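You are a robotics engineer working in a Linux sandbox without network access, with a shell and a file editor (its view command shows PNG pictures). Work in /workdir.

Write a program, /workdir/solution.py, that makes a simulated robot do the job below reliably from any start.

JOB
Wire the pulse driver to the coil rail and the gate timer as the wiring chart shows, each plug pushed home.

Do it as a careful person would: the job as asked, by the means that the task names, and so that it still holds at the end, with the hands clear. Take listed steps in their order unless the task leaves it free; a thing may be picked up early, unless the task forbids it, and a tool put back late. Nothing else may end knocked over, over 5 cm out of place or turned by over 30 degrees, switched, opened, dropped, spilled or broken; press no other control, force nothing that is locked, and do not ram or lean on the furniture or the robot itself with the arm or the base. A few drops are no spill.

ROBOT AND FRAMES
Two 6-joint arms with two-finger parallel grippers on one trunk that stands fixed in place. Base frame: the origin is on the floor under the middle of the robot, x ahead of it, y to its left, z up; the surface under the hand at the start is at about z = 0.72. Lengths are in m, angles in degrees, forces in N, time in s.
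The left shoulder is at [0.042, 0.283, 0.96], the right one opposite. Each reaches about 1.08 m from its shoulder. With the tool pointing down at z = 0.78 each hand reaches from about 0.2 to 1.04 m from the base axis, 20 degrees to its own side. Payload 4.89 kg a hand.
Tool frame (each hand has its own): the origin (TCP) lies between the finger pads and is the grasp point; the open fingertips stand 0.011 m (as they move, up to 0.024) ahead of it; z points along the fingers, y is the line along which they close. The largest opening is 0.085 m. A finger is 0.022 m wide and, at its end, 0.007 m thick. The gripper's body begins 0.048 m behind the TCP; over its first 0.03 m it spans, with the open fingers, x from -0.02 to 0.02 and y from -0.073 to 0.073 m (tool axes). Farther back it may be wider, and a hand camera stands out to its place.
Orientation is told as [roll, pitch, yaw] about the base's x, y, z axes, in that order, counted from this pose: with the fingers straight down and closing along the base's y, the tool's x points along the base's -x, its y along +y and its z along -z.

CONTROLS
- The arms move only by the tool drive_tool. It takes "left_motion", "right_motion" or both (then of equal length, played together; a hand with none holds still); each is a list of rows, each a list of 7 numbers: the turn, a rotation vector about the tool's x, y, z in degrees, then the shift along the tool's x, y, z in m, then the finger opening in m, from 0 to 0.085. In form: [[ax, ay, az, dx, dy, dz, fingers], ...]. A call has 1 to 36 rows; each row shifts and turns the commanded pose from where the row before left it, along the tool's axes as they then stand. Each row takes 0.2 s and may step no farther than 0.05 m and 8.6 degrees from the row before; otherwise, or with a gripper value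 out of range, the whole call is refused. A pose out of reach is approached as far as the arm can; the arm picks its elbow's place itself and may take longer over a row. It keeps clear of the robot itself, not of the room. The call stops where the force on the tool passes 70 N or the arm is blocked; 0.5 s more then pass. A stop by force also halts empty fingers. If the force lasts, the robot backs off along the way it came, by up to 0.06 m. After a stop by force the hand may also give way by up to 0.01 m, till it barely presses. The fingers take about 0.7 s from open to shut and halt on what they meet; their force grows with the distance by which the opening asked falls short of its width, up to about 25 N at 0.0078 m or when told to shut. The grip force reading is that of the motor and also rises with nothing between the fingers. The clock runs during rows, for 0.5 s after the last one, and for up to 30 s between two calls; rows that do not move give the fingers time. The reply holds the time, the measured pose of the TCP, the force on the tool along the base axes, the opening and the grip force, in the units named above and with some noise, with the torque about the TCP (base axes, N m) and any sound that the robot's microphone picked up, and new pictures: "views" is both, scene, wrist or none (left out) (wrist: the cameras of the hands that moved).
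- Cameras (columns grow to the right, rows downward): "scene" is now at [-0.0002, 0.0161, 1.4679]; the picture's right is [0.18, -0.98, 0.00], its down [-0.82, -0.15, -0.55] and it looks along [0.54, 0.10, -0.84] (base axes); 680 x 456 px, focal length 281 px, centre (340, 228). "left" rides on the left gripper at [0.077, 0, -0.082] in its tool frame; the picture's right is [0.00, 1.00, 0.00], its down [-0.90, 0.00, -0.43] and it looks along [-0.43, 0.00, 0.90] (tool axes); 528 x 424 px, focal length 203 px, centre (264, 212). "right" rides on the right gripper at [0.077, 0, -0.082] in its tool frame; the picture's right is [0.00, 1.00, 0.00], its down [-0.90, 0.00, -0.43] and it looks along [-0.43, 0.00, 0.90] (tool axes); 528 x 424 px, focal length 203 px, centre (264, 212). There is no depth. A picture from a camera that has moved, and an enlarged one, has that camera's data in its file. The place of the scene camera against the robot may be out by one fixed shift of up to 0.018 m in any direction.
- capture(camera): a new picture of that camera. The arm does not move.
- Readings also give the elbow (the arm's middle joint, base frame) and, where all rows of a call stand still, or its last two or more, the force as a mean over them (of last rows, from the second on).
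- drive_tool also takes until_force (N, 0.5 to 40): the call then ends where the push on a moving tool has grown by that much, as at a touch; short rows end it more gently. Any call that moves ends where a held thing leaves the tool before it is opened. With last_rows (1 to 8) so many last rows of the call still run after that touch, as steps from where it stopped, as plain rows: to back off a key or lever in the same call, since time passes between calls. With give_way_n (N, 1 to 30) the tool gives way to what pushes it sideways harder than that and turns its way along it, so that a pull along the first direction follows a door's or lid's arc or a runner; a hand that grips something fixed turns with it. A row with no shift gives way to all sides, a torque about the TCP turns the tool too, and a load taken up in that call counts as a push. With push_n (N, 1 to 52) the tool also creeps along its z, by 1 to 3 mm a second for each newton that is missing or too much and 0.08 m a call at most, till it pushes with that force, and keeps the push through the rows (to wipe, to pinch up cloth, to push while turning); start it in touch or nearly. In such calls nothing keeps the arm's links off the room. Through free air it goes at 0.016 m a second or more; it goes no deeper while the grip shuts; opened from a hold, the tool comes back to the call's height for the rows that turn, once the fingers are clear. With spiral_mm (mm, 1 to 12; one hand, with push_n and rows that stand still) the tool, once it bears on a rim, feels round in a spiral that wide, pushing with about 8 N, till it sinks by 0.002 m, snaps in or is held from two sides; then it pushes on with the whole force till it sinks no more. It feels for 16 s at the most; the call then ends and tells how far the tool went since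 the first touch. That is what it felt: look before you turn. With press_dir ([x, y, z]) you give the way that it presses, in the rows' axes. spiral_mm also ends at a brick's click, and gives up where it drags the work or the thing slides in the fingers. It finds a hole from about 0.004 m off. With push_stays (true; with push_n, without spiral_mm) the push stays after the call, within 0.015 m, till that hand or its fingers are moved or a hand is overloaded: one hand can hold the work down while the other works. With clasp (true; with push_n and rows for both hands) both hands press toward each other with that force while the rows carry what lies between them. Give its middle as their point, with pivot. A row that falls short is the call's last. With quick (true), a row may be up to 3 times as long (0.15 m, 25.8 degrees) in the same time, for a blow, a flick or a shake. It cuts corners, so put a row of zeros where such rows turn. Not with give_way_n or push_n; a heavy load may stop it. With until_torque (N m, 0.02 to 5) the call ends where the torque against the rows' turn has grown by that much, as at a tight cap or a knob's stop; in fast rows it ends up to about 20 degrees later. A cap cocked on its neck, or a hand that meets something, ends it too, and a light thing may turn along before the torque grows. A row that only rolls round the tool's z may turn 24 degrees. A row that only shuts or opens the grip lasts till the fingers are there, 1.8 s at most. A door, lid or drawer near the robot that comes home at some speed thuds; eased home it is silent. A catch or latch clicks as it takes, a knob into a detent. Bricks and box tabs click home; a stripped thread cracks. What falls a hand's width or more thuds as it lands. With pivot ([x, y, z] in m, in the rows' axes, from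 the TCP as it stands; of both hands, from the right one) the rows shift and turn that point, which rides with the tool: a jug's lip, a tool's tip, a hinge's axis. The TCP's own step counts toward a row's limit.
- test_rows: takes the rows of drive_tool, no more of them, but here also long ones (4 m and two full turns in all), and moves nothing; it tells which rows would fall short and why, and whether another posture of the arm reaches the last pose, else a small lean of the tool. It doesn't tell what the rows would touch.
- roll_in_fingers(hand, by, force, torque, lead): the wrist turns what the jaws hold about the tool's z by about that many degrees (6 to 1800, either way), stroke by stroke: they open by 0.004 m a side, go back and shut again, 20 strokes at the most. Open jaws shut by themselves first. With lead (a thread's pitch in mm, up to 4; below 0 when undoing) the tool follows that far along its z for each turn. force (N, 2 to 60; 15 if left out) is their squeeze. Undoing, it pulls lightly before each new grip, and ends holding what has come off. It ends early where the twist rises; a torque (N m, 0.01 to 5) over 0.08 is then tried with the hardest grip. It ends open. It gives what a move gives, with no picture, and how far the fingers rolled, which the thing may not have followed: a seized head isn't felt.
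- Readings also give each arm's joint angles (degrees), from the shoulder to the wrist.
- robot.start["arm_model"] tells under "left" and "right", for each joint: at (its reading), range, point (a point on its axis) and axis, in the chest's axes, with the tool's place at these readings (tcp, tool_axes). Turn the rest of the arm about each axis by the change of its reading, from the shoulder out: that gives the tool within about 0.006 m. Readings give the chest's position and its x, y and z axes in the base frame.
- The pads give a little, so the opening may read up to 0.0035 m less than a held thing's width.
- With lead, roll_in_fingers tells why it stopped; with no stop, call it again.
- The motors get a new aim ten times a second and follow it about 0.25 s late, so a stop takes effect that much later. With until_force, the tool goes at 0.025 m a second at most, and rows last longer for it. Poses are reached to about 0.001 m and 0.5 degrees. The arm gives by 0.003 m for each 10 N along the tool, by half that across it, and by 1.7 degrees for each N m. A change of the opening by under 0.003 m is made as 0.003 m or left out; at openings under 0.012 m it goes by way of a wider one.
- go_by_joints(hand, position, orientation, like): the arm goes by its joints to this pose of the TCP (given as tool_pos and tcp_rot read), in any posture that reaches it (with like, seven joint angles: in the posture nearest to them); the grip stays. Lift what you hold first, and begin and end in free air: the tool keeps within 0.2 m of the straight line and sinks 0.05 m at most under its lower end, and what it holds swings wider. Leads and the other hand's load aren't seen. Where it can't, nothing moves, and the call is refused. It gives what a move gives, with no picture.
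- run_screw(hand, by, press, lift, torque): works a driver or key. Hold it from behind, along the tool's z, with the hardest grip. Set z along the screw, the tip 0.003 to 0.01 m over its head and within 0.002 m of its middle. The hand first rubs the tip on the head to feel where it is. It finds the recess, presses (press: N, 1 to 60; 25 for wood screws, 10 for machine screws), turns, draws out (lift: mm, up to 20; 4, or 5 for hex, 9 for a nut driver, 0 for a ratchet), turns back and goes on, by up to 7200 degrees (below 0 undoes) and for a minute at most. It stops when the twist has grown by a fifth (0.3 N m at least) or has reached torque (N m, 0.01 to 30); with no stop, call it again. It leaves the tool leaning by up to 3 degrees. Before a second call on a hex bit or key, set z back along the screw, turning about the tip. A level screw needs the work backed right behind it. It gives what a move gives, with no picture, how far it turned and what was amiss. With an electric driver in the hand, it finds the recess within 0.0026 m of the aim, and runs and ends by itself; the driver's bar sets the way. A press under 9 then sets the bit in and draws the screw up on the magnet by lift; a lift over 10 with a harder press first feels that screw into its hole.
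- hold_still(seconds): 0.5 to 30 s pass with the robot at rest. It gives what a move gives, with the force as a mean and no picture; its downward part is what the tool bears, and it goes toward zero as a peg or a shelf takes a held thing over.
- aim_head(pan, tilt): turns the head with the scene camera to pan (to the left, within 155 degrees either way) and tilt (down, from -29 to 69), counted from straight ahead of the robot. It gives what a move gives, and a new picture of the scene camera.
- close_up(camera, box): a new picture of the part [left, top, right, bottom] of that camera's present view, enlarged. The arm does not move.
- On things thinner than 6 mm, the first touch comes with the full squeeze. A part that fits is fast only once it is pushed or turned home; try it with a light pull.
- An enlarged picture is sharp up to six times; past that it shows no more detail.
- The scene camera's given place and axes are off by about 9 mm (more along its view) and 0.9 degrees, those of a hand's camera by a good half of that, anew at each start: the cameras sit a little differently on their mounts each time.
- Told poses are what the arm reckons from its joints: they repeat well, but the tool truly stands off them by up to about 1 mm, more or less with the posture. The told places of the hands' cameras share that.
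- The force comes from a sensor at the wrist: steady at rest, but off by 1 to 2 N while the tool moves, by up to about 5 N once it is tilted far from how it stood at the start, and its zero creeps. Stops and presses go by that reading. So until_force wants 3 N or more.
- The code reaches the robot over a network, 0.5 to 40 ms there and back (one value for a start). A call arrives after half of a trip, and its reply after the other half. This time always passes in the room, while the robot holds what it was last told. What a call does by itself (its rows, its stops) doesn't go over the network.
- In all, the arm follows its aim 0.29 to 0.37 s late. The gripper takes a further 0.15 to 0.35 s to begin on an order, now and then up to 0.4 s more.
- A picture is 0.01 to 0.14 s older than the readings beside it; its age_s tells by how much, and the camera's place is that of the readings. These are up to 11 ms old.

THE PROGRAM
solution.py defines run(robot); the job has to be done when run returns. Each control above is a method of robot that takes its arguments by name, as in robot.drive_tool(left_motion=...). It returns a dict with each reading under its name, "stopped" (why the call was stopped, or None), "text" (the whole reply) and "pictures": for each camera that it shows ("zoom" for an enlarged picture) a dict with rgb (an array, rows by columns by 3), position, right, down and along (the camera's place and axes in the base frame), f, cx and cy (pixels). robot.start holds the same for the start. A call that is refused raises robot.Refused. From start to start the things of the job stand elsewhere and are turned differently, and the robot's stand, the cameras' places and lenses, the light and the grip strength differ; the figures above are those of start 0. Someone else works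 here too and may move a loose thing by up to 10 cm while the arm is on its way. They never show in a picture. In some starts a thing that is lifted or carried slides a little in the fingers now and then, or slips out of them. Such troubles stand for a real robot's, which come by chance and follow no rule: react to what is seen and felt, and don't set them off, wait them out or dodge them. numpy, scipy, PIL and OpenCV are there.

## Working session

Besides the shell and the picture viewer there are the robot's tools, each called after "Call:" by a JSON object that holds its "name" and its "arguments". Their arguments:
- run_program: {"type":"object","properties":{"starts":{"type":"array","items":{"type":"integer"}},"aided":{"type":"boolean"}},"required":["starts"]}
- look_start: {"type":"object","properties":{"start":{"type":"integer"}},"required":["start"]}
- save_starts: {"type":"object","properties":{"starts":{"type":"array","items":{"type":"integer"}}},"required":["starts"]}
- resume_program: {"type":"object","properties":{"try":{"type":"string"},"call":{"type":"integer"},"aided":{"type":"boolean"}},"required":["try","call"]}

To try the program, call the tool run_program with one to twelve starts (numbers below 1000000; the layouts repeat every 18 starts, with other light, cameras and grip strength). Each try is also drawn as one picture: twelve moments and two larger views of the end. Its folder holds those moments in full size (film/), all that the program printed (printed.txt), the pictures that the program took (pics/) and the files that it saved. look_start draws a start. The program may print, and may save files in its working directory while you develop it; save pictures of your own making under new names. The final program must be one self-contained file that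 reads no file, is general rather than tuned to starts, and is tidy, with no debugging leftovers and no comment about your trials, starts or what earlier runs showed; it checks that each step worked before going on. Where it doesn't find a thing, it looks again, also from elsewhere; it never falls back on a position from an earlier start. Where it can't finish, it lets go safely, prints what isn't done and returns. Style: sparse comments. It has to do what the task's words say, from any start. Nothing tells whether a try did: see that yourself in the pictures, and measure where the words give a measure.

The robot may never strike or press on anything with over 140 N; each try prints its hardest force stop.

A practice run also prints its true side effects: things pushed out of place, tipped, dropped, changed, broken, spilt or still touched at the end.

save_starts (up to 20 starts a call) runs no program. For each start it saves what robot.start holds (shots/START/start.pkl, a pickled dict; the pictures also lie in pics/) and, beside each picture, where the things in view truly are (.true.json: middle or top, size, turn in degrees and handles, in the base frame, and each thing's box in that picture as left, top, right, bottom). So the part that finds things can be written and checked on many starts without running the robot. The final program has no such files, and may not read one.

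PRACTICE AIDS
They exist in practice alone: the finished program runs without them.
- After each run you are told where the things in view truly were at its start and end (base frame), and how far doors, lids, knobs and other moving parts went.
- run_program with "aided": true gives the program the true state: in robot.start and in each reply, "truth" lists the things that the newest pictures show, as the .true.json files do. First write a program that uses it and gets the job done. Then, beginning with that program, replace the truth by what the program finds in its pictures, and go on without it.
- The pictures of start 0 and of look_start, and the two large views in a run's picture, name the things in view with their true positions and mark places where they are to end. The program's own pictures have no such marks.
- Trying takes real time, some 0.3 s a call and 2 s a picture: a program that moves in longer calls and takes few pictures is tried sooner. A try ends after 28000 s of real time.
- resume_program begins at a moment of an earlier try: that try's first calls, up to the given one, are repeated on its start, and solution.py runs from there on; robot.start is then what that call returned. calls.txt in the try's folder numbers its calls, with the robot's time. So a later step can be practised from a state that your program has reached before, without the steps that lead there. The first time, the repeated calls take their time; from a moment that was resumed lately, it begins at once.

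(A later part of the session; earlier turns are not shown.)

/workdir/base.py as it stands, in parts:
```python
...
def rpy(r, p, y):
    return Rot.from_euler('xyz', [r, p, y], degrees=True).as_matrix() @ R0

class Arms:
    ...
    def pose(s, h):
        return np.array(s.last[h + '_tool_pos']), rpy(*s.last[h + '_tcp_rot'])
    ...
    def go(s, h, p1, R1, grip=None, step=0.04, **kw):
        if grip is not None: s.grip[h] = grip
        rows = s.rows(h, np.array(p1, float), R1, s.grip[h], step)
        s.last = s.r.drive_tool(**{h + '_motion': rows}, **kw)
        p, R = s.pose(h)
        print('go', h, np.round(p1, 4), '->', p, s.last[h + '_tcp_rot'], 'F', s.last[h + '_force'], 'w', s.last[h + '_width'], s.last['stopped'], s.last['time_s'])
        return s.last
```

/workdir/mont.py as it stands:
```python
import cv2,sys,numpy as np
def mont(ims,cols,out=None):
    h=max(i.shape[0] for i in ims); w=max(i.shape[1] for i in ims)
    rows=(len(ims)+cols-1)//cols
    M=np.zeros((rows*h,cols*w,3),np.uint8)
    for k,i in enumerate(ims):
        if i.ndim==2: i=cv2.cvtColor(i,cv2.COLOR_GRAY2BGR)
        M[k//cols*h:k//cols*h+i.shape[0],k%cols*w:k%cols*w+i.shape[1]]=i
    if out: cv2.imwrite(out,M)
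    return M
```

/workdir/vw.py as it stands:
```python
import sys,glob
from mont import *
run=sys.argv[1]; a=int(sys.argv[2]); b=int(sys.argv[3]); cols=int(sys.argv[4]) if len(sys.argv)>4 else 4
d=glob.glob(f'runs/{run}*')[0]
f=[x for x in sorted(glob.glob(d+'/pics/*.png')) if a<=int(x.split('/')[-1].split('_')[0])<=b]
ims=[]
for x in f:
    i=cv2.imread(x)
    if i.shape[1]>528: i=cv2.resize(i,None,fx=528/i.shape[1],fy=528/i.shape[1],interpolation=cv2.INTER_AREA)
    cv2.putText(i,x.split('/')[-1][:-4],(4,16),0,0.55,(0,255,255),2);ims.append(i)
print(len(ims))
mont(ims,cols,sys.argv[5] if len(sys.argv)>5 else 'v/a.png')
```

View /workdir/v/a.png

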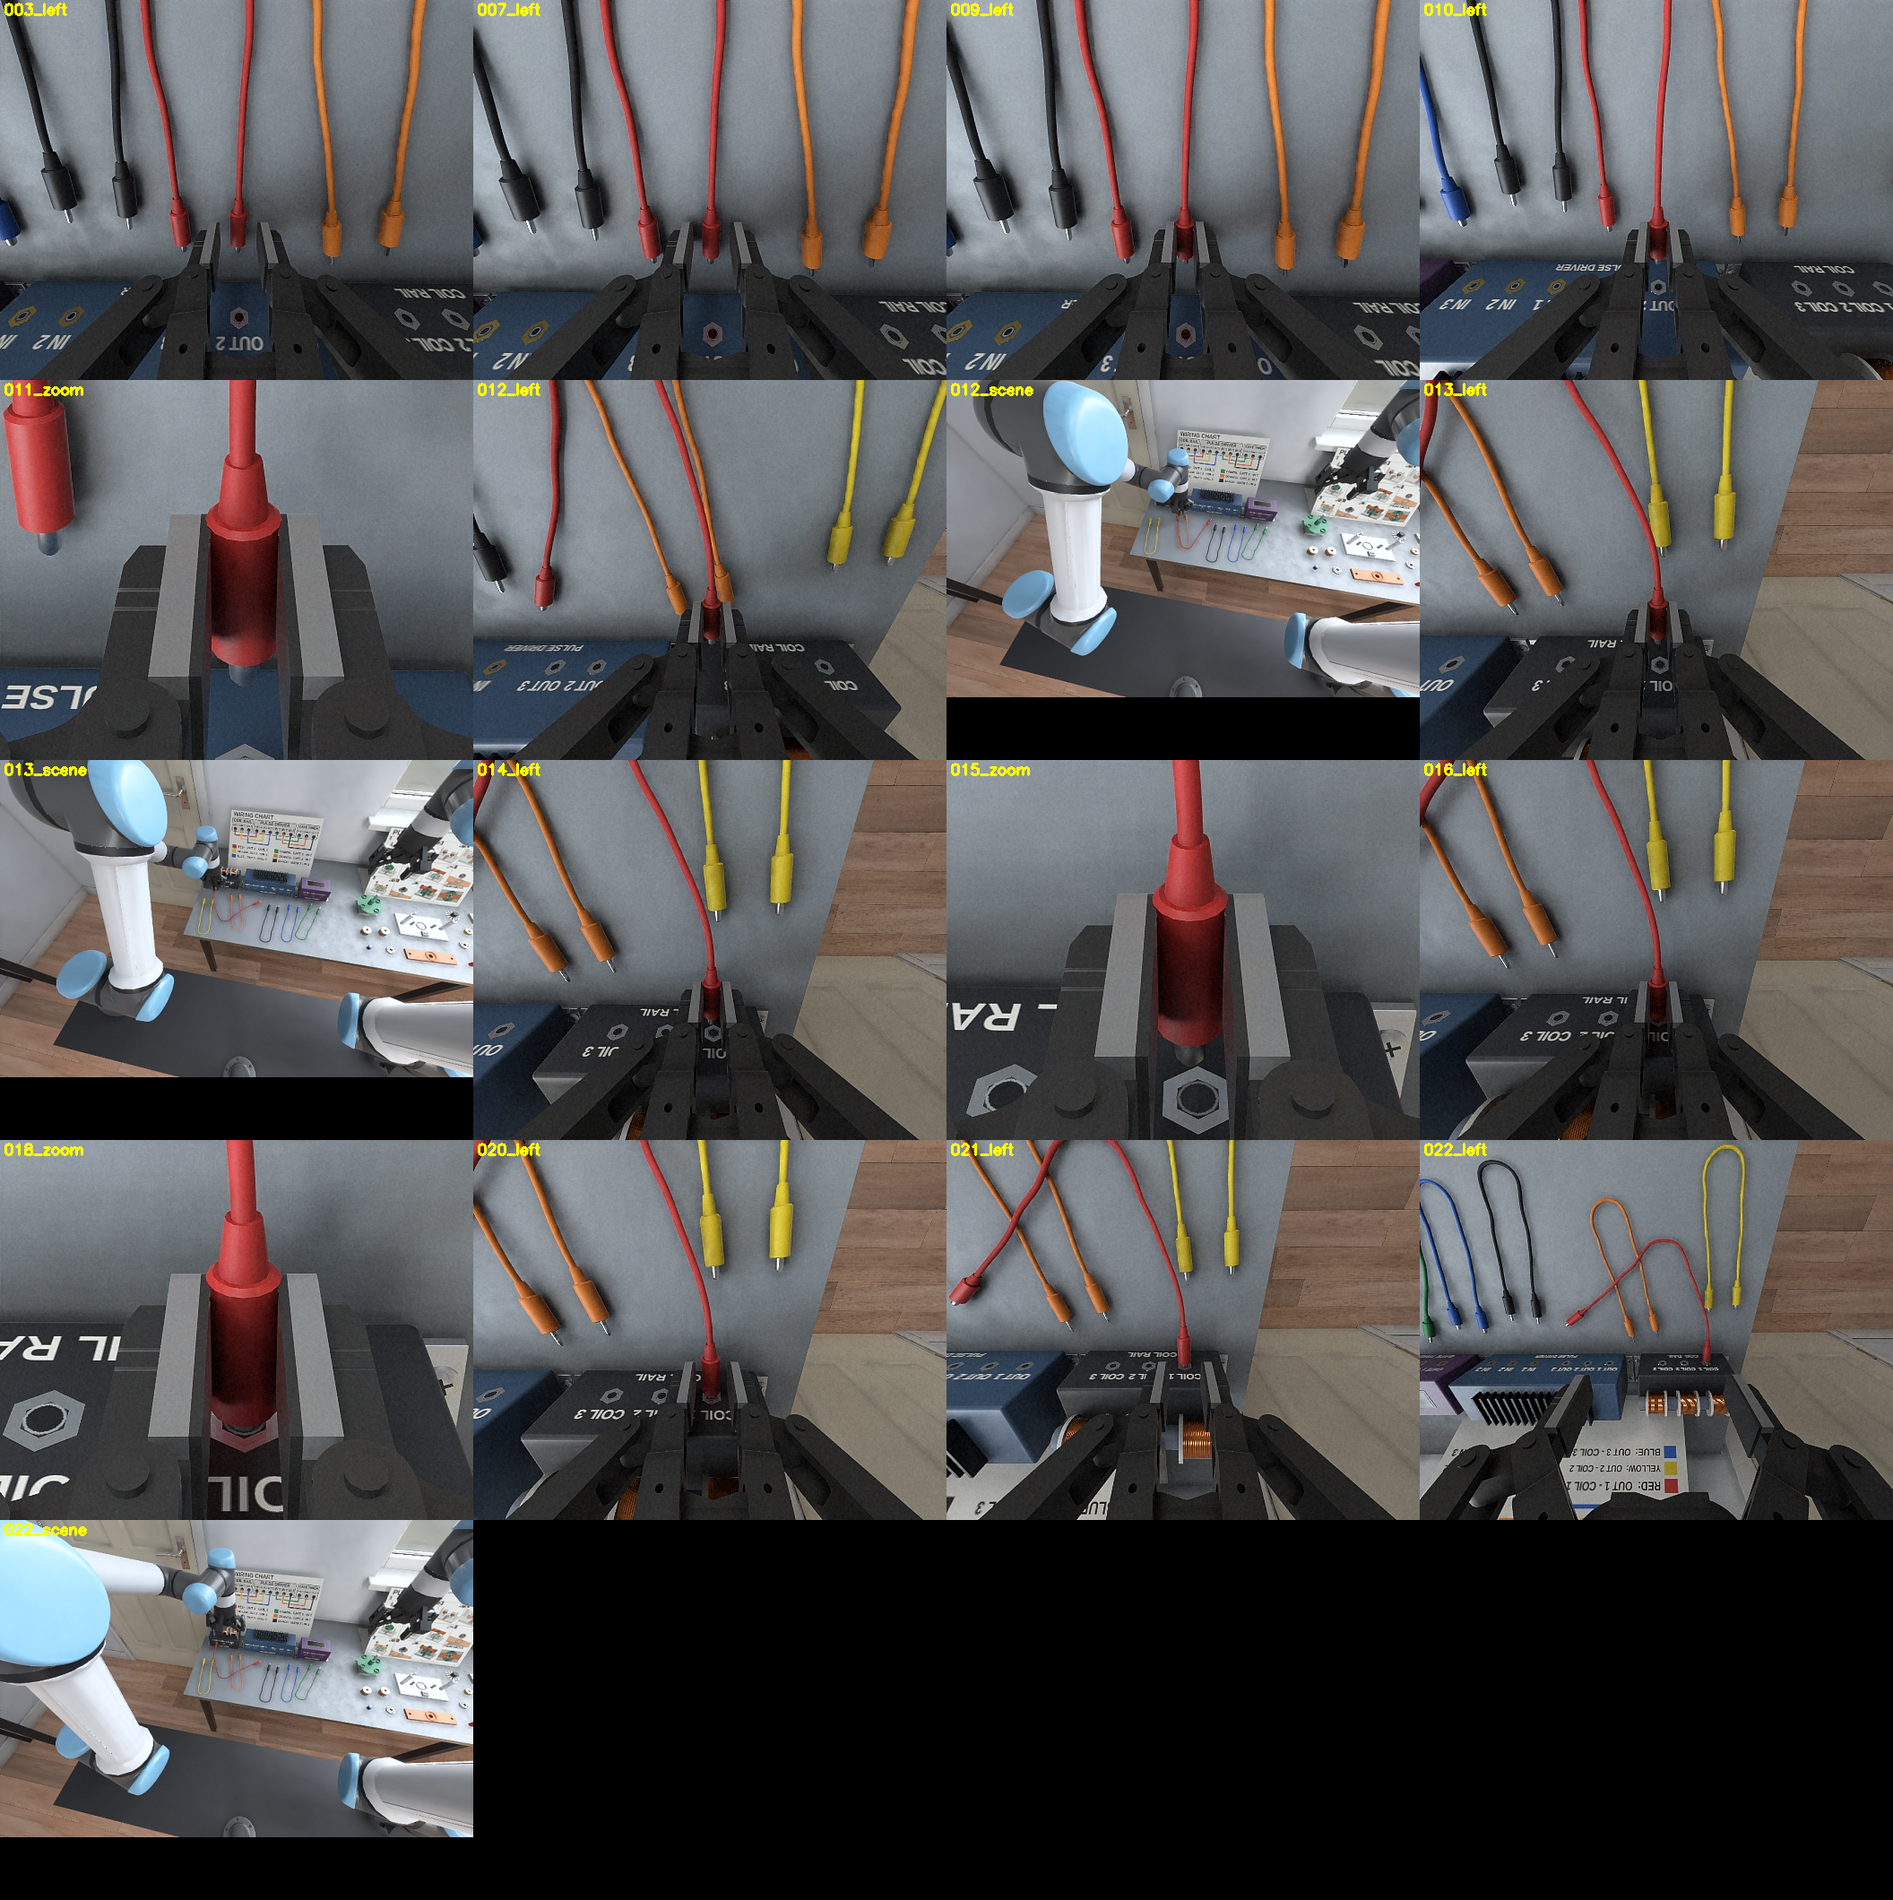

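```bash
cd /workdir; cat runs/003_start0/calls.txt; cat >> base.py <<'E'

def show(r, h):
    print('   ', r['time_s'], r[h+'_tool_pos'], r[h+'_tcp_rot'], 'F', r[h+'_force'], 'M', r[h+'_moment'], 'w', r[h+'_width'], r[h+'_finger_force'])
    t = [l for l in r['text'].split('\n') if not l.startswith(('left_', 'right_', 'chest', 'head', 'time', 'left joints', 'right joints'))]
    if t: print('    TEXT', t)
E
cat base.py > solution.py; cat >> solution.py <<'E'

def run(robot):
    a = Arms(robot)
    h = 'left'
    V = rpy(0, 0, 0)
    a.grip[h] = 0
    show(robot.start, h)
    r = a.go(h, [0.603, 0.247, 0.7725], V); show(r, h)
    r = a.go(h, [0.605, 0.247, 0.7725], V); show(r, h)
    for i in range(22):
        r = robot.drive_tool(left_motion=[[0,0,0,-0.001,0,0,0.0]] + [[0,0,0,0,0,0,0.0]]*2); show(r, h)
        if r['left_force'][0] < -35: break
    a.last = r
    robot.close_up(camera=h, box=[198, 210, 330, 316])
    for i in range(12):
        r = robot.drive_tool(left_motion=[[0,0,0,0.001,0,0,0.0]] + [[0,0,0,0,0,0,0.0]]*2); show(r, h)
        if r['left_force'][0] > 3: break
    a.last = r
    r = robot.close_up(camera=h, box=[198, 210, 330, 316])
    p, _ = a.pose(h)
    r = a.go(h, p, V, grip=0.022, views='wrist'); show(r, h)
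    r = a.go(h, p + [-0.01, 0, 0.05], V, views='wrist'); show(r, h)
    r = a.go(h, p + [0.03, -0.04, 0.13], V, grip=0.085, views='wrist'); show(r, h)
    robot.close_up(camera=h, box=[264, 140, 396, 246])
E
```

```text
1 1.9 s drive_tool
2 4.3 s drive_tool
3 5.3 s drive_tool
4 6.8 s drive_tool
5 7.6 s drive_tool
6 7.6 s capture
7 9.1 s drive_tool
8 9.1 s capture
9 9.9 s drive_tool
10 10.0 s close_up
11 11.6 s drive_tool
12 13.3 s drive_tool
13 14.1 s drive_tool
14 14.1 s close_up
15 19.8 s drive_tool
16 19.8 s close_up
17 20.9 s hold_still
18 22.3 s drive_tool
19 23.3 s drive_tool
20 24.7 s drive_tool
```

Call:
{"name": "resume_program", "arguments": {"try": "003_start0", "call": 13, "aided": true}}

```text
start 0: the program ran to its end; ended at 60 s after 40 calls; force stops 0; side effects: none; picture: runs/004_start0/film.png
truly, at the start (base frame, m): red lead middle [0.47, 0.03, 0.723]; red plug middle [0.574, 0.051, 0.726], turned -90.0 degrees; red plug middle [0.574, 0.009, 0.726], turned -90.0 degrees; yellow lead middle [0.428, 0.255, 0.723]; yellow plug middle [0.529, 0.289, 0.726], turned -83.0 degrees; yellow plug middle [0.534, 0.248, 0.726], turned -83.0 degrees; blue lead middle [0.462, -0.124, 0.723]; blue plug middle [0.569, -0.12, 0.726], turned -99.0 degrees; blue plug middle [0.562, -0.161, 0.726], turned -99.0 degrees; green lead middle [0.48, -0.197, 0.723]; green plug middle [0.587, -0.217, 0.726], turned -112.0 degrees; green plug middle [0.571, -0.255, 0.726], turned -112.0 degrees; orange lead middle [0.477, 0.117, 0.723]; orange plug middle [0.575, 0.162, 0.726], turned -76.0 degrees; orange plug middle [0.585, 0.122, 0.726], turned -76.0 degrees; black lead middle [0.442, -0.032, 0.723]
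truly, at the end (base frame, m): red lead middle [0.511, 0.171, 0.731]; red plug middle [0.621, 0.248, 0.753], turned -90.0 degrees; red plug middle [0.565, 0.034, 0.726], turned -144.0 degrees; yellow lead middle [0.428, 0.255, 0.723]; yellow plug middle [0.529, 0.289, 0.726], turned -83.0 degrees; yellow plug middle [0.534, 0.248, 0.726], turned -83.0 degrees; blue lead middle [0.462, -0.124, 0.723]; blue plug middle [0.569, -0.12, 0.726], turned -99.0 degrees; blue plug middle [0.562, -0.161, 0.726], turned -99.0 degrees; green lead middle [0.48, -0.197, 0.723]; green plug middle [0.587, -0.217, 0.726], turned -112.0 degrees; green plug middle [0.571, -0.255, 0.726], turned -112.0 degrees; orange lead middle [0.477, 0.117, 0.723]; orange plug middle [0.575, 0.162, 0.726], turned -76.0 degrees; orange plug middle [0.585, 0.122, 0.726], turned -77.0 degrees; black lead middle [0.442, -0.032, 0.723]
    35.4 [0.6184, 0.2476, 0.7727] [-0.3, 0.4, 0.1] F [-9.3, -2.0, 1.6] M [-0.04, 0.07, -0.04] w 0.0125 24.5
    TEXT ['heard: snap']
    36.6 [0.6184, 0.2476, 0.7727] [-0.3, 0.4, 0.2] F [-9.9, -1.4, 1.6] M [-0.08, 0.09, -0.04] w 0.0125 25.0
    37.8 [0.6185, 0.2475, 0.7728] [-0.2, 0.6, 0.2] F [-13.5, 0.9, 2.8] M [0.02, 0.12, -0.01] w 0.0125 25.3
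    39.0 [0.6186, 0.2475, 0.7728] [-0.2, 0.7, 0.2] F [-16.7, 0.8, 3.6] M [0.01, 0.16, -0.02] w 0.0125 25.5
    40.2 [0.6186, 0.2475, 0.7728] [-0.2, 0.8, 0.2] F [-20.0, 0.5, 4.1] M [0.02, 0.18, -0.02] w 0.0125 24.7
    41.5 [0.6189, 0.2475, 0.7727] [0.0, 1.1, 0.0] F [-23.0, 0.5, 4.6] M [-0.04, 0.24, -0.04] w 0.0125 24.4
    42.7 [0.6193, 0.2473, 0.7727] [0.0, 1.3, 0.0] F [-24.2, 0.1, 4.6] M [-0.04, 0.34, -0.04] w 0.0125 24.7
    44.0 [0.6193, 0.2473, 0.7726] [0.0, 1.2, 0.0] F [-22.9, 0.2, 4.8] M [0.01, 0.31, -0.04] w 0.0125 24.7
    45.2 [0.6193, 0.2473, 0.7726] [0.0, 1.1, 0.0] F [-19.1, 0.6, 1.7] M [0.0, 0.34, -0.04] w 0.0125 24.6
    46.4 [0.6192, 0.2473, 0.7726] [0.0, 1.0, 0.1] F [-16.4, 1.1, 1.1] M [-0.01, 0.3, -0.03] w 0.0125 25.2
    47.6 [0.6191, 0.2472, 0.7726] [0.0, 0.9, 0.1] F [-13.8, 1.3, 0.4] M [0.01, 0.19, -0.02] w 0.0125 24.6
    48.9 [0.6191, 0.2473, 0.7725] [-0.1, 0.7, 0.0] F [-9.2, -1.1, -0.7] M [-0.02, 0.19, -0.04] w 0.0125 24.5
    50.1 [0.619, 0.2473, 0.7725] [-0.1, 0.5, 0.1] F [-6.4, -0.9, -1.5] M [-0.05, 0.1, -0.04] w 0.0125 24.9
    51.3 [0.6189, 0.2473, 0.7724] [-0.1, 0.4, 0.1] F [-3.4, -0.5, -2.0] M [-0.06, 0.07, -0.02] w 0.0125 25.1
    52.5 [0.6188, 0.2473, 0.7724] [-0.1, 0.2, 0.1] F [-0.5, -0.3, -3.1] M [-0.02, 0.04, -0.01] w 0.0125 25.0
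    53.7 [0.6188, 0.2472, 0.7723] [0.0, 0.0, 0.2] F [2.3, 0.4, -3.5] M [-0.04, -0.03, 0.0] w 0.0125 24.7
    55.0 [0.6187, 0.2473, 0.7721] [-0.2, -0.2, 0.1] F [5.9, -2.2, -4.6] M [-0.04, -0.07, -0.04] w 0.0125 25.0
go left [0.6187 0.2473 0.7721] -> [0.6165 0.2472 0.7732] [0.2, 0.4, 0.1] F [0.4, 0.3, 0.1] w 0.0221 None 56.8
    56.8 [0.6165, 0.2472, 0.7732] [0.2, 0.4, 0.1] F [0.4, 0.3, 0.1] M [-0.03, 0.04, -0.01] w 0.0221 0.1
go left [0.6087 0.2473 0.8221] -> [0.6087 0.2481 0.8214] [-0.2, -0.2, 0.1] F [0.3, 0.0, 0.1] w 0.0221 None 57.9
    57.9 [0.6087, 0.2481, 0.8214] [-0.2, -0.2, 0.1] F [0.3, 0.0, 0.1] M [-0.01, 0.04, -0.03] w 0.0221 0.2
go left [0.6487 0.2073 0.9021] -> [0.649  0.2069 0.9027] [-0.1, 0.1, -0.1] F [-0.4, 0.2, 0.0] w 0.0851 None 59.7
    59.7 [0.649, 0.2069, 0.9027] [-0.1, 0.1, -0.1] F [-0.4, 0.2, 0.0] M [-0.05, -0.06, -0.01] w 0.0851 0.1
```

```bash
cd /workdir; cut -c1-200 runs/004_start0/printed.txt | head -40; python3 vw.py 004 1 99
```

```text
    14.1 [0.6008, 0.2458, 0.7708] [-0.3, -0.1, 0.3] F [-0.6, 0.2, 0.0] M [-0.04, -0.08, -0.03] w 0.0125 24.8
go left [0.603  0.247  0.7725] -> [0.6025 0.2468 0.7717] [0.2, 0.1, -0.2] F [-0.8, 0.1, -0.3] w 0.0125 None 15.0
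    15.0 [0.6025, 0.2468, 0.7717] [0.2, 0.1, -0.2] F [-0.8, 0.1, -0.3] M [-0.02, -0.1, 0.0] w 0.0125 24.6
go left [0.605  0.247  0.7725] -> [0.6045 0.2474 0.7726] [-0.3, -0.1, 0.3] F [-0.3, 0.1, -0.1] w 0.0125 None 15.8
    15.8 [0.6045, 0.2474, 0.7726] [-0.3, -0.1, 0.3] F [-0.3, 0.1, -0.1] M [-0.04, -0.05, 0.01] w 0.0125 24.9
    17.0 [0.6056, 0.2476, 0.7727] [-0.3, -0.1, 0.3] F [-0.1, 0.0, 0.0] M [-0.02, 0.0, 0.01] w 0.0125 25.2
    18.2 [0.6066, 0.2478, 0.7726] [-0.3, -0.1, 0.3] F [-0.3, 0.1, 0.2] M [-0.03, -0.04, 0.0] w 0.0125 24.8
    19.4 [0.6075, 0.2478, 0.7728] [-0.3, -0.1, 0.3] F [-0.6, 0.2, 0.4] M [-0.06, -0.09, 0.0] w 0.0125 24.7
    20.7 [0.6083, 0.2472, 0.7726] [-0.2, -0.1, 0.3] F [-0.4, 0.0, -0.2] M [-0.03, -0.05, 0.01] w 0.0125 24.5
    21.9 [0.6093, 0.2473, 0.7729] [-0.3, 0.0, 0.2] F [-2.0, -0.1, 0.4] M [-0.07, -0.05, 0.0] w 0.0125 24.9
    23.1 [0.6101, 0.2471, 0.7728] [-0.3, 0.0, 0.2] F [-3.2, -0.6, 0.6] M [-0.06, 0.01, -0.01] w 0.0125 25.0
    24.3 [0.6108, 0.2472, 0.7727] [-0.3, 0.1, 0.2] F [-5.0, -0.8, 0.5] M [-0.09, 0.02, -0.03] w 0.0125 24.8
    25.6 [0.6113, 0.2472, 0.7728] [-0.3, 0.2, 0.2] F [-6.7, -1.0, 0.9] M [-0.05, 0.02, -0.02] w 0.0125 25.0
    26.8 [0.6114, 0.2472, 0.7727] [-0.3, 0.2, 0.2] F [-7.7, -0.9, 1.1] M [-0.09, 0.03, -0.03] w 0.0125 24.5
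    28.0 [0.6126, 0.2473, 0.7728] [-0.3, 0.3, 0.2] F [-8.0, -1.0, 0.8] M [-0.12, 0.09, -0.04] w 0.0125 24.9
    29.2 [0.613, 0.2473, 0.7728] [-0.3, 0.3, 0.2] F [-9.9, -1.0, 1.6] M [-0.11, 0.1, -0.03] w 0.0125 24.8
    30.5 [0.6135, 0.2473, 0.7728] [-0.2, 0.5, 0.3] F [-12.6, 1.1, 2.0] M [-0.03, 0.09, 0.02] w 0.0125 24.6
    31.7 [0.6136, 0.2474, 0.7728] [-0.3, 0.5, 0.2] F [-13.0, -1.1, 2.2] M [-0.09, 0.13, -0.03] w 0.0125 24.8
    32.9 [0.6143, 0.247, 0.773] [-0.2, 0.6, 0.3] F [-15.0, 0.8, 2.7] M [-0.04, 0.15, 0.01] w 0.0125 25.2
    34.1 [0.6166, 0.2472, 0.7729] [-0.2, 0.4, 0.3] F [-8.4, 0.4, 1.3] M [-0.01, 0.13, 0.01] w 0.0125 24.7
    35.4 [0.6184, 0.2476, 0.7727] [-0.3, 0.4, 0.1] F [-9.3, -2.0, 1.6] M [-0.04, 0.07, -0.04] w 0.0125 24.5
    TEXT ['heard: snap']
    36.6 [0.6184, 0.2476, 0.7727] [-0.3, 0.4, 0.2] F [-9.9, -1.4, 1.6] M [-0.08, 0.09, -0.04] w 0.0125 25.0
    37.8 [0.6185, 0.2475, 0.7728] [-0.2, 0.6, 0.2] F [-13.5, 0.9, 2.8] M [0.02, 0.12, -0.01] w 0.0125 25.3
    39.0 [0.6186, 0.2475, 0.7728] [-0.2, 0.7, 0.2] F [-16.7, 0.8, 3.6] M [0.01, 0.16, -0.02] w 0.0125 25.5
    40.2 [0.6186, 0.2475, 0.7728] [-0.2, 0.8, 0.2] F [-20.0, 0.5, 4.1] M [0.02, 0.18, -0.02] w 0.0125 24.7
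    41.5 [0.6189, 0.2475, 0.7727] [0.0, 1.1, 0.0] F [-23.0, 0.5, 4.6] M [-0.04, 0.24, -0.04] w 0.0125 24.4
    42.7 [0.6193, 0.2473, 0.7727] [0.0, 1.3, 0.0] F [-24.2, 0.1, 4.6] M [-0.04, 0.34, -0.04] w 0.0125 24.7
    44.0 [0.6193, 0.2473, 0.7726] [0.0, 1.2, 0.0] F [-22.9, 0.2, 4.8] M [0.01, 0.31, -0.04] w 0.0125 24.7
    45.2 [0.6193, 0.2473, 0.7726] [0.0, 1.1, 0.0] F [-19.1, 0.6, 1.7] M [0.0, 0.34, -0.04] w 0.0125 24.6
    46.4 [0.6192, 0.2473, 0.7726] [0.0, 1.0, 0.1] F [-16.4, 1.1, 1.1] M [-0.01, 0.3, -0.03] w 0.0125 25.2
    47.6 [0.6191, 0.2472, 0.7726] [0.0, 0.9, 0.1] F [-13.8, 1.3, 0.4] M [0.01, 0.19, -0.02] w 0.0125 24.6
    48.9 [0.6191, 0.2473, 0.7725] [-0.1, 0.7, 0.0] F [-9.2, -1.1, -0.7] M [-0.02, 0.19, -0.04] w 0.0125 24.5
    50.1 [0.619, 0.2473, 0.7725] [-0.1, 0.5, 0.1] F [-6.4, -0.9, -1.5] M [-0.05, 0.1, -0.04] w 0.0125 24.9
    51.3 [0.6189, 0.2473, 0.7724] [-0.1, 0.4, 0.1] F [-3.4, -0.5, -2.0] M [-0.06, 0.07, -0.02] w 0.0125 25.1
    52.5 [0.6188, 0.2473, 0.7724] [-0.1, 0.2, 0.1] F [-0.5, -0.3, -3.1] M [-0.02, 0.04, -0.01] w 0.0125 25.0
    53.7 [0.6188, 0.2472, 0.7723] [0.0, 0.0, 0.2] F [2.3, 0.4, -3.5] M [-0.04, -0.03, 0.0] w 0.0125 24.7
    55.0 [0.6187, 0.2473, 0.7721] [-0.2, -0.2, 0.1] F [5.9, -2.2, -4.6] M [-0.04, -0.07, -0.04] w 0.0125 25.0
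go left [0.6187 0.2473 0.7721] -> [0.6165 0.2472 0.7732] [0.2, 0.4, 0.1] F [0.4, 0.3, 0.1] w 0.0221 None 56.8
    56.8 [0.6165, 0.2472, 0.7732] [0.2, 0.4, 0.1] F [0.4, 0.3, 0.1] M [-0.03, 0.04, -0.01] w 0.0221 0.1
7
```

View /workdir/v/a.png

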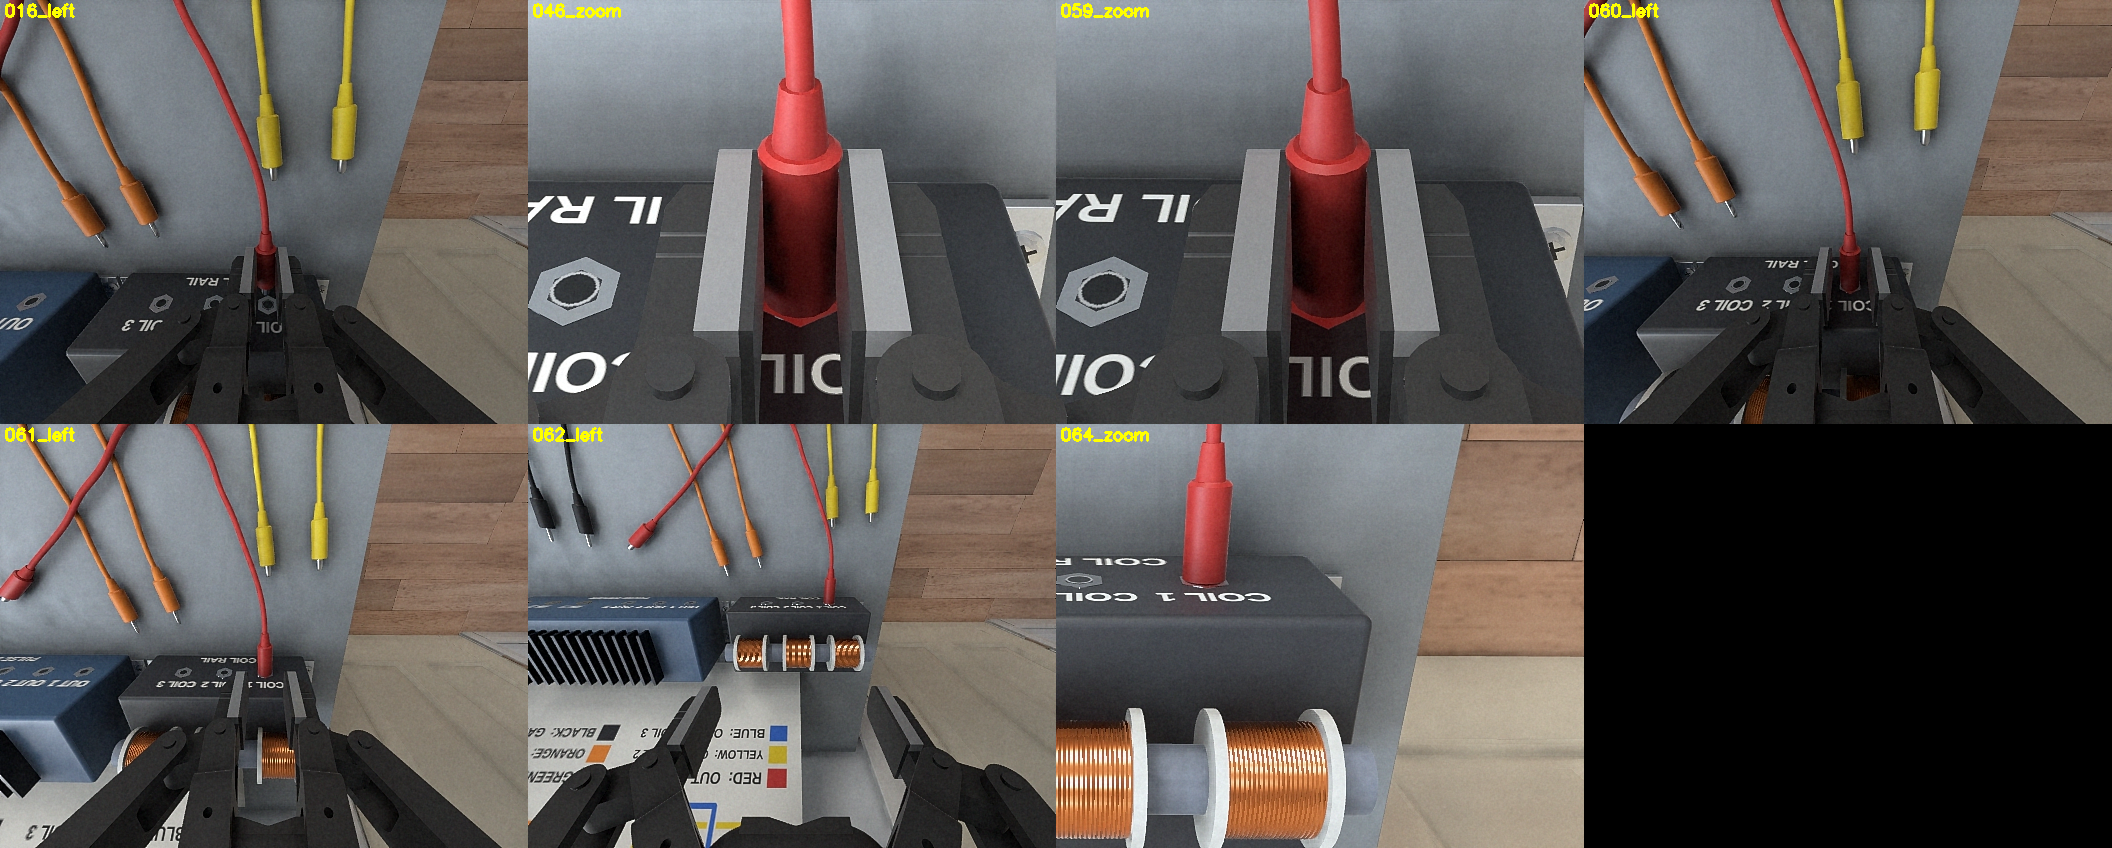

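```bash
cd /workdir; cat base.py > solution.py; cat >> solution.py <<'E'

def run(robot):
    a = Arms(robot)
    h = 'left'
    V = rpy(0, 0, 0)
    a.grip[h] = 0
    cp = np.array([0.6, 0.246, 0.770]); 
    def mv(p, **kw):
        nonlocal cp
        d = V.T @ (np.array(p) - cp); cp = np.array(p)
        r = robot.drive_tool(left_motion=[[0,0,0,*map(float,d),0.0]], **kw)
        return r
    r = mv([0.602, 0.2473, 0.7727]); show(r, h)
    off = np.array(r['left_tool_pos']) - cp
    for dy, dz in [(0,0),(1,0),(-1,0),(2,0),(-2,0),(3,0),(-3,0),(0,1),(0,-1),(0,2),(0,-2),(0,3),(0,-3),(0,0)]:
        print('OFFSET', dy, dz)
        base = np.array([0.602, 0.2473 + dy/1000, 0.7727 + dz/1000]) - off
        r = mv(base)
        r = mv(base + [0.004,0,0]); show(r, h)
        r = mv(base + [0.009,0,0]); show(r, h)
        r = mv(base + [0.012,0,0]); show(r, h)
        r = mv(base + [0.0,0,0])
    robot.close_up(camera=h, box=[198, 210, 330, 316])
E
```

```text
(no output)
```

Call:
{"name": "resume_program", "arguments": {"try": "003_start0", "call": 13}}

```text
start 0: the program ran to its end; ended at 73 s after 72 calls; force stops 0; side effects: wr red a is still touched; picture: runs/005_start0/film.png
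truly, at the start (base frame, m): red lead middle [0.47, 0.03, 0.723]; red plug middle [0.574, 0.051, 0.726], turned -90.0 degrees; red plug middle [0.574, 0.009, 0.726], turned -90.0 degrees; yellow lead middle [0.428, 0.255, 0.723]; yellow plug middle [0.529, 0.289, 0.726], turned -83.0 degrees; yellow plug middle [0.534, 0.248, 0.726], turned -83.0 degrees; blue lead middle [0.462, -0.124, 0.723]; blue plug middle [0.569, -0.12, 0.726], turned -99.0 degrees; blue plug middle [0.562, -0.161, 0.726], turned -99.0 degrees; green lead middle [0.48, -0.197, 0.723]; green plug middle [0.587, -0.217, 0.726], turned -112.0 degrees; green plug middle [0.571, -0.255, 0.726], turned -112.0 degrees; orange lead middle [0.477, 0.117, 0.723]; orange plug middle [0.575, 0.162, 0.726], turned -76.0 degrees; orange plug middle [0.585, 0.122, 0.726], turned -76.0 degrees; black lead middle [0.442, -0.032, 0.723]
truly, at the end (base frame, m): red lead middle [0.502, 0.169, 0.731]; red plug middle [0.603, 0.248, 0.755], turned -89.0 degrees; red plug middle [0.565, 0.036, 0.726], turned -146.0 degrees; yellow lead middle [0.428, 0.255, 0.723]; yellow plug middle [0.529, 0.289, 0.726], turned -83.0 degrees; yellow plug middle [0.534, 0.248, 0.726], turned -83.0 degrees; blue lead middle [0.462, -0.124, 0.723]; blue plug middle [0.569, -0.12, 0.726], turned -99.0 degrees; blue plug middle [0.562, -0.161, 0.726], turned -99.0 degrees; green lead middle [0.48, -0.197, 0.723]; green plug middle [0.587, -0.217, 0.726], turned -112.0 degrees; green plug middle [0.571, -0.255, 0.726], turned -112.0 degrees; orange lead middle [0.477, 0.117, 0.723]; orange plug middle [0.575, 0.163, 0.726], turned -76.0 degrees; orange plug middle [0.585, 0.122, 0.726], turned -77.0 degrees; black lead middle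 [0.442, -0.032, 0.723]
 [-0.2, 0.2, 0.3] F [-5.4, 1.3, 0.6] M [-0.06, 0.04, 0.02] w 0.0125 24.5
    42.9 [0.6116, 0.2466, 0.7727] [0.0, 0.3, 0.5] F [-8.1, 5.3, 0.9] M [0.14, 0.13, 0.12] w 0.0125 25.1
OFFSET 0 1
    45.4 [0.605, 0.2475, 0.7741] [-0.3, 0.0, 0.2] F [-0.3, 0.0, 0.2] M [-0.03, -0.04, -0.01] w 0.0125 24.8
    46.2 [0.6093, 0.2473, 0.7727] [-0.3, 0.2, 0.2] F [-3.0, -0.8, -1.9] M [-0.05, 0.05, -0.02] w 0.0125 24.8
    47.0 [0.6117, 0.2473, 0.7727] [-0.3, 0.3, 0.2] F [-6.0, -1.6, -1.3] M [-0.1, 0.12, -0.03] w 0.0125 24.7
OFFSET 0 -1
    49.5 [0.6054, 0.2482, 0.772] [-0.3, 0.0, 0.2] F [0.3, 0.5, 0.3] M [-0.08, 0.02, 0.0] w 0.0125 24.6
    50.3 [0.6099, 0.2475, 0.7724] [-0.3, 0.1, 0.2] F [-2.4, -1.2, 1.1] M [-0.04, -0.03, -0.03] w 0.0125 25.2
    51.2 [0.6117, 0.2472, 0.7723] [-0.3, 0.3, 0.2] F [-7.5, -0.9, 1.8] M [-0.09, 0.11, -0.05] w 0.0125 24.9
OFFSET 0 2
    53.6 [0.6053, 0.248, 0.7754] [-0.3, 0.0, 0.3] F [-0.2, 0.1, 0.3] M [-0.02, -0.04, 0.0] w 0.0125 24.8
    54.5 [0.6095, 0.2479, 0.7746] [-0.3, 0.2, 0.3] F [-3.1, -0.3, -0.7] M [0.04, 0.01, 0.01] w 0.0125 24.4
    55.3 [0.6115, 0.2472, 0.7734] [-0.3, 0.5, 0.2] F [-5.8, -1.0, -3.1] M [-0.06, 0.16, -0.03] w 0.0125 24.5
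OFFSET 0 -2
    57.7 [0.6055, 0.2483, 0.7709] [-0.3, 0.0, 0.3] F [-0.2, 0.1, 0.4] M [-0.05, -0.04, 0.01] w 0.0125 24.4
    58.6 [0.6098, 0.2475, 0.7711] [-0.3, 0.0, 0.3] F [-2.4, -0.2, 1.5] M [0.0, -0.07, -0.02] w 0.0125 24.8
    59.4 [0.6117, 0.2473, 0.772] [-0.2, 0.1, 0.3] F [-5.7, 0.5, 2.7] M [-0.07, 0.01, 0.0] w 0.0125 25.0
OFFSET 0 3
    61.9 [0.6053, 0.2481, 0.776] [-0.3, 0.0, 0.3] F [0.1, -0.2, 0.1] M [0.01, -0.01, 0.0] w 0.0125 25.3
    62.7 [0.6093, 0.2477, 0.7757] [-0.3, 0.1, 0.3] F [-2.5, 0.1, -0.2] M [-0.01, 0.02, -0.01] w 0.0125 24.6
    63.5 [0.6095, 0.2476, 0.7758] [-0.2, 0.5, 0.3] F [-13.1, 1.3, 3.1] M [-0.01, 0.15, 0.03] w 0.0125 24.7
OFFSET 0 -3
    66.0 [0.6053, 0.2481, 0.7698] [-0.3, 0.0, 0.3] F [-0.4, 0.1, 0.3] M [-0.02, -0.07, 0.01] w 0.0125 24.7
    66.8 [0.6102, 0.2478, 0.7702] [-0.3, 0.0, 0.2] F [-2.6, -0.3, 1.3] M [-0.02, -0.07, -0.01] w 0.0125 24.8
    67.6 [0.612, 0.2473, 0.771] [-0.2, 0.1, 0.2] F [-5.2, -0.2, 1.5] M [-0.04, -0.02, -0.01] w 0.0125 25.0
OFFSET 0 0
    70.1 [0.6056, 0.2476, 0.7729] [-0.3, 0.0, 0.3] F [0.3, 0.0, 0.5] M [-0.03, 0.04, -0.02] w 0.0125 25.1
    70.9 [0.6099, 0.247, 0.7725] [-0.3, 0.0, 0.2] F [-0.2, 0.3, 0.0] M [-0.07, -0.05, 0.0] w 0.012 24.7
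    71.7 [0.6118, 0.2474, 0.7718] [-0.3, 0.3, 0.2] F [-4.7, -0.8, -1.7] M [-0.07, 0.07, -0.01] w 0.012 25.1
```

```bash
cd /workdir; cut -c1-200 runs/005_start0/printed.txt
```

```text
    14.9 [0.6026, 0.247, 0.7728] [-0.3, -0.1, 0.3] F [-0.4, 0.3, -0.2] M [-0.06, -0.06, -0.01] w 0.0125 24.4
OFFSET 0 0
    16.6 [0.6057, 0.2474, 0.7723] [-0.3, 0.0, 0.2] F [-0.3, -0.3, 0.0] M [0.02, -0.04, 0.02] w 0.0125 24.4
    17.4 [0.6095, 0.2474, 0.7727] [-0.4, 0.1, 0.2] F [-3.0, -2.1, -0.2] M [-0.07, 0.03, -0.05] w 0.0125 25.2
    18.2 [0.6115, 0.2473, 0.773] [-0.3, 0.3, 0.2] F [-7.3, -1.0, 1.1] M [-0.04, 0.06, -0.01] w 0.0125 24.8
OFFSET 1 0
    20.7 [0.6058, 0.2492, 0.7731] [-0.3, 0.0, 0.3] F [-0.5, 0.2, 0.1] M [-0.06, -0.09, 0.0] w 0.0125 24.8
    21.5 [0.6092, 0.2478, 0.7725] [-0.4, 0.2, 0.1] F [-3.3, -2.9, -0.8] M [-0.14, 0.06, -0.09] w 0.0125 24.7
    22.4 [0.6112, 0.2475, 0.7727] [-0.4, 0.2, 0.1] F [-6.3, -1.8, 1.0] M [-0.1, 0.05, -0.03] w 0.0125 24.9
OFFSET -1 0
    24.8 [0.6056, 0.2464, 0.7728] [-0.3, 0.0, 0.2] F [0.2, 0.3, 0.0] M [-0.07, 0.03, -0.01] w 0.0125 24.7
    25.6 [0.6095, 0.2471, 0.7726] [-0.2, 0.1, 0.3] F [-2.4, 0.5, -0.1] M [-0.01, -0.01, 0.01] w 0.0125 24.5
    26.5 [0.6113, 0.2471, 0.7727] [-0.2, 0.2, 0.3] F [-7.6, 1.9, 1.1] M [-0.01, 0.03, 0.04] w 0.0125 24.7
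OFFSET 2 0
    28.9 [0.6053, 0.2501, 0.7731] [-0.3, 0.0, 0.3] F [-0.2, 0.1, 0.1] M [-0.05, -0.04, -0.01] w 0.0125 24.9
    29.8 [0.6092, 0.2494, 0.7727] [-0.3, 0.1, 0.2] F [-3.2, -0.5, 0.1] M [-0.11, -0.03, -0.02] w 0.0125 24.6
    30.6 [0.6108, 0.2479, 0.7725] [-0.6, 0.3, -0.1] F [-8.0, -5.7, 1.2] M [-0.2, 0.09, -0.14] w 0.0125 25.5
OFFSET -2 0
    33.0 [0.6055, 0.2454, 0.7731] [-0.3, 0.0, 0.2] F [-0.1, 0.0, 0.1] M [-0.03, -0.02, 0.0] w 0.0125 25.1
    33.9 [0.6096, 0.2469, 0.7727] [-0.1, 0.2, 0.4] F [-3.6, 4.1, 0.2] M [0.1, 0.04, 0.11] w 0.0125 24.8
    34.7 [0.6116, 0.2469, 0.7726] [0.0, 0.4, 0.4] F [-8.2, 4.4, -0.2] M [0.07, 0.09, 0.11] w 0.0125 25.4
OFFSET 3 0
    37.2 [0.6052, 0.2506, 0.7735] [-0.3, 0.0, 0.3] F [-0.7, -0.5, 0.1] M [0.04, -0.11, -0.01] w 0.0125 24.9
    38.0 [0.6088, 0.2509, 0.7729] [-0.3, 0.3, 0.2] F [-5.6, -0.5, 0.2] M [-0.02, 0.0, -0.01] w 0.0125 25.4
    38.8 [0.6089, 0.2508, 0.773] [-0.2, 0.5, 0.3] F [-12.8, 1.1, 3.6] M [0.0, 0.1, 0.03] w 0.0125 25.1
OFFSET -3 0
    41.3 [0.6054, 0.2444, 0.7734] [-0.3, 0.0, 0.2] F [0.0, 0.3, 0.2] M [-0.06, -0.02, 0.0] w 0.0125 24.8
    42.1 [0.6092, 0.2445, 0.7731] [-0.2, 0.2, 0.3] F [-5.4, 1.3, 0.6] M [-0.06, 0.04, 0.02] w 0.0125 24.5
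    42.9 [0.6116, 0.2466, 0.7727] [0.0, 0.3, 0.5] F [-8.1, 5.3, 0.9] M [0.14, 0.13, 0.12] w 0.0125 25.1
OFFSET 0 1
    45.4 [0.605, 0.2475, 0.7741] [-0.3, 0.0, 0.2] F [-0.3, 0.0, 0.2] M [-0.03, -0.04, -0.01] w 0.0125 24.8
    46.2 [0.6093, 0.2473, 0.7727] [-0.3, 0.2, 0.2] F [-3.0, -0.8, -1.9] M [-0.05, 0.05, -0.02] w 0.0125 24.8
    47.0 [0.6117, 0.2473, 0.7727] [-0.3, 0.3, 0.2] F [-6.0, -1.6, -1.3] M [-0.1, 0.12, -0.03] w 0.0125 24.7
OFFSET 0 -1
    49.5 [0.6054, 0.2482, 0.772] [-0.3, 0.0, 0.2] F [0.3, 0.5, 0.3] M [-0.08, 0.02, 0.0] w 0.0125 24.6
    50.3 [0.6099, 0.2475, 0.7724] [-0.3, 0.1, 0.2] F [-2.4, -1.2, 1.1] M [-0.04, -0.03, -0.03] w 0.0125 25.2
    51.2 [0.6117, 0.2472, 0.7723] [-0.3, 0.3, 0.2] F [-7.5, -0.9, 1.8] M [-0.09, 0.11, -0.05] w 0.0125 24.9
OFFSET 0 2
    53.6 [0.6053, 0.248, 0.7754] [-0.3, 0.0, 0.3] F [-0.2, 0.1, 0.3] M [-0.02, -0.04, 0.0] w 0.0125 24.8
    54.5 [0.6095, 0.2479, 0.7746] [-0.3, 0.2, 0.3] F [-3.1, -0.3, -0.7] M [0.04, 0.01, 0.01] w 0.0125 24.4
    55.3 [0.6115, 0.2472, 0.7734] [-0.3, 0.5, 0.2] F [-5.8, -1.0, -3.1] M [-0.06, 0.16, -0.03] w 0.0125 24.5
OFFSET 0 -2
    57.7 [0.6055, 0.2483, 0.7709] [-0.3, 0.0, 0.3] F [-0.2, 0.1, 0.4] M [-0.05, -0.04, 0.01] w 0.0125 24.4
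    58.6 [0.6098, 0.2475, 0.7711] [-0.3, 0.0, 0.3] F [-2.4, -0.2, 1.5] M [0.0, -0.07, -0.02] w 0.0125 24.8
    59.4 [0.6117, 0.2473, 0.772] [-0.2, 0.1, 0.3] F [-5.7, 0.5, 2.7] M [-0.07, 0.01, 0.0] w 0.0125 25.0
OFFSET 0 3
    61.9 [0.6053, 0.2481, 0.776] [-0.3, 0.0, 0.3] F [0.1, -0.2, 0.1] M [0.01, -0.01, 0.0] w 0.0125 25.3
    62.7 [0.6093, 0.2477, 0.7757] [-0.3, 0.1, 0.3] F [-2.5, 0.1, -0.2] M [-0.01, 0.02, -0.01] w 0.0125 24.6
    63.5 [0.6095, 0.2476, 0.7758] [-0.2, 0.5, 0.3] F [-13.1, 1.3, 3.1] M [-0.01, 0.15, 0.03] w 0.0125 24.7
OFFSET 0 -3
    66.0 [0.6053, 0.2481, 0.7698] [-0.3, 0.0, 0.3] F [-0.4, 0.1, 0.3] M [-0.02, -0.07, 0.01] w 0.0125 24.7
    66.8 [0.6102, 0.2478, 0.7702] [-0.3, 0.0, 0.2] F [-2.6, -0.3, 1.3] M [-0.02, -0.07, -0.01] w 0.0125 24.8
    67.6 [0.612, 0.2473, 0.771] [-0.2, 0.1, 0.2] F [-5.2, -0.2, 1.5] M [-0.04, -0.02, -0.01] w 0.0125 25.0
OFFSET 0 0
    70.1 [0.6056, 0.2476, 0.7729] [-0.3, 0.0, 0.3] F [0.3, 0.0, 0.5] M [-0.03, 0.04, -0.02] w 0.0125 25.1
    70.9 [0.6099, 0.247, 0.7725] [-0.3, 0.0, 0.2] F [-0.2, 0.3, 0.0] M [-0.07, -0.05, 0.0] w 0.012 24.7
    71.7 [0.6118, 0.2474, 0.7718] [-0.3, 0.3, 0.2] F [-4.7, -0.8, -1.7] M [-0.07, 0.07, -0.01] w 0.012 25.1
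```

```bash
cd /workdir; python3 -c "
from mont import *
ims=[cv2.resize(cv2.imread(f'shots/{s}/pics/000_{c}.png'),None,fx=0.63,fy=0.63,interpolation=cv2.INTER_AREA) for s in range(18) for c in ('right','left')]
mont(ims,6,'v/a.png')
"
```

```text
(no output)
```

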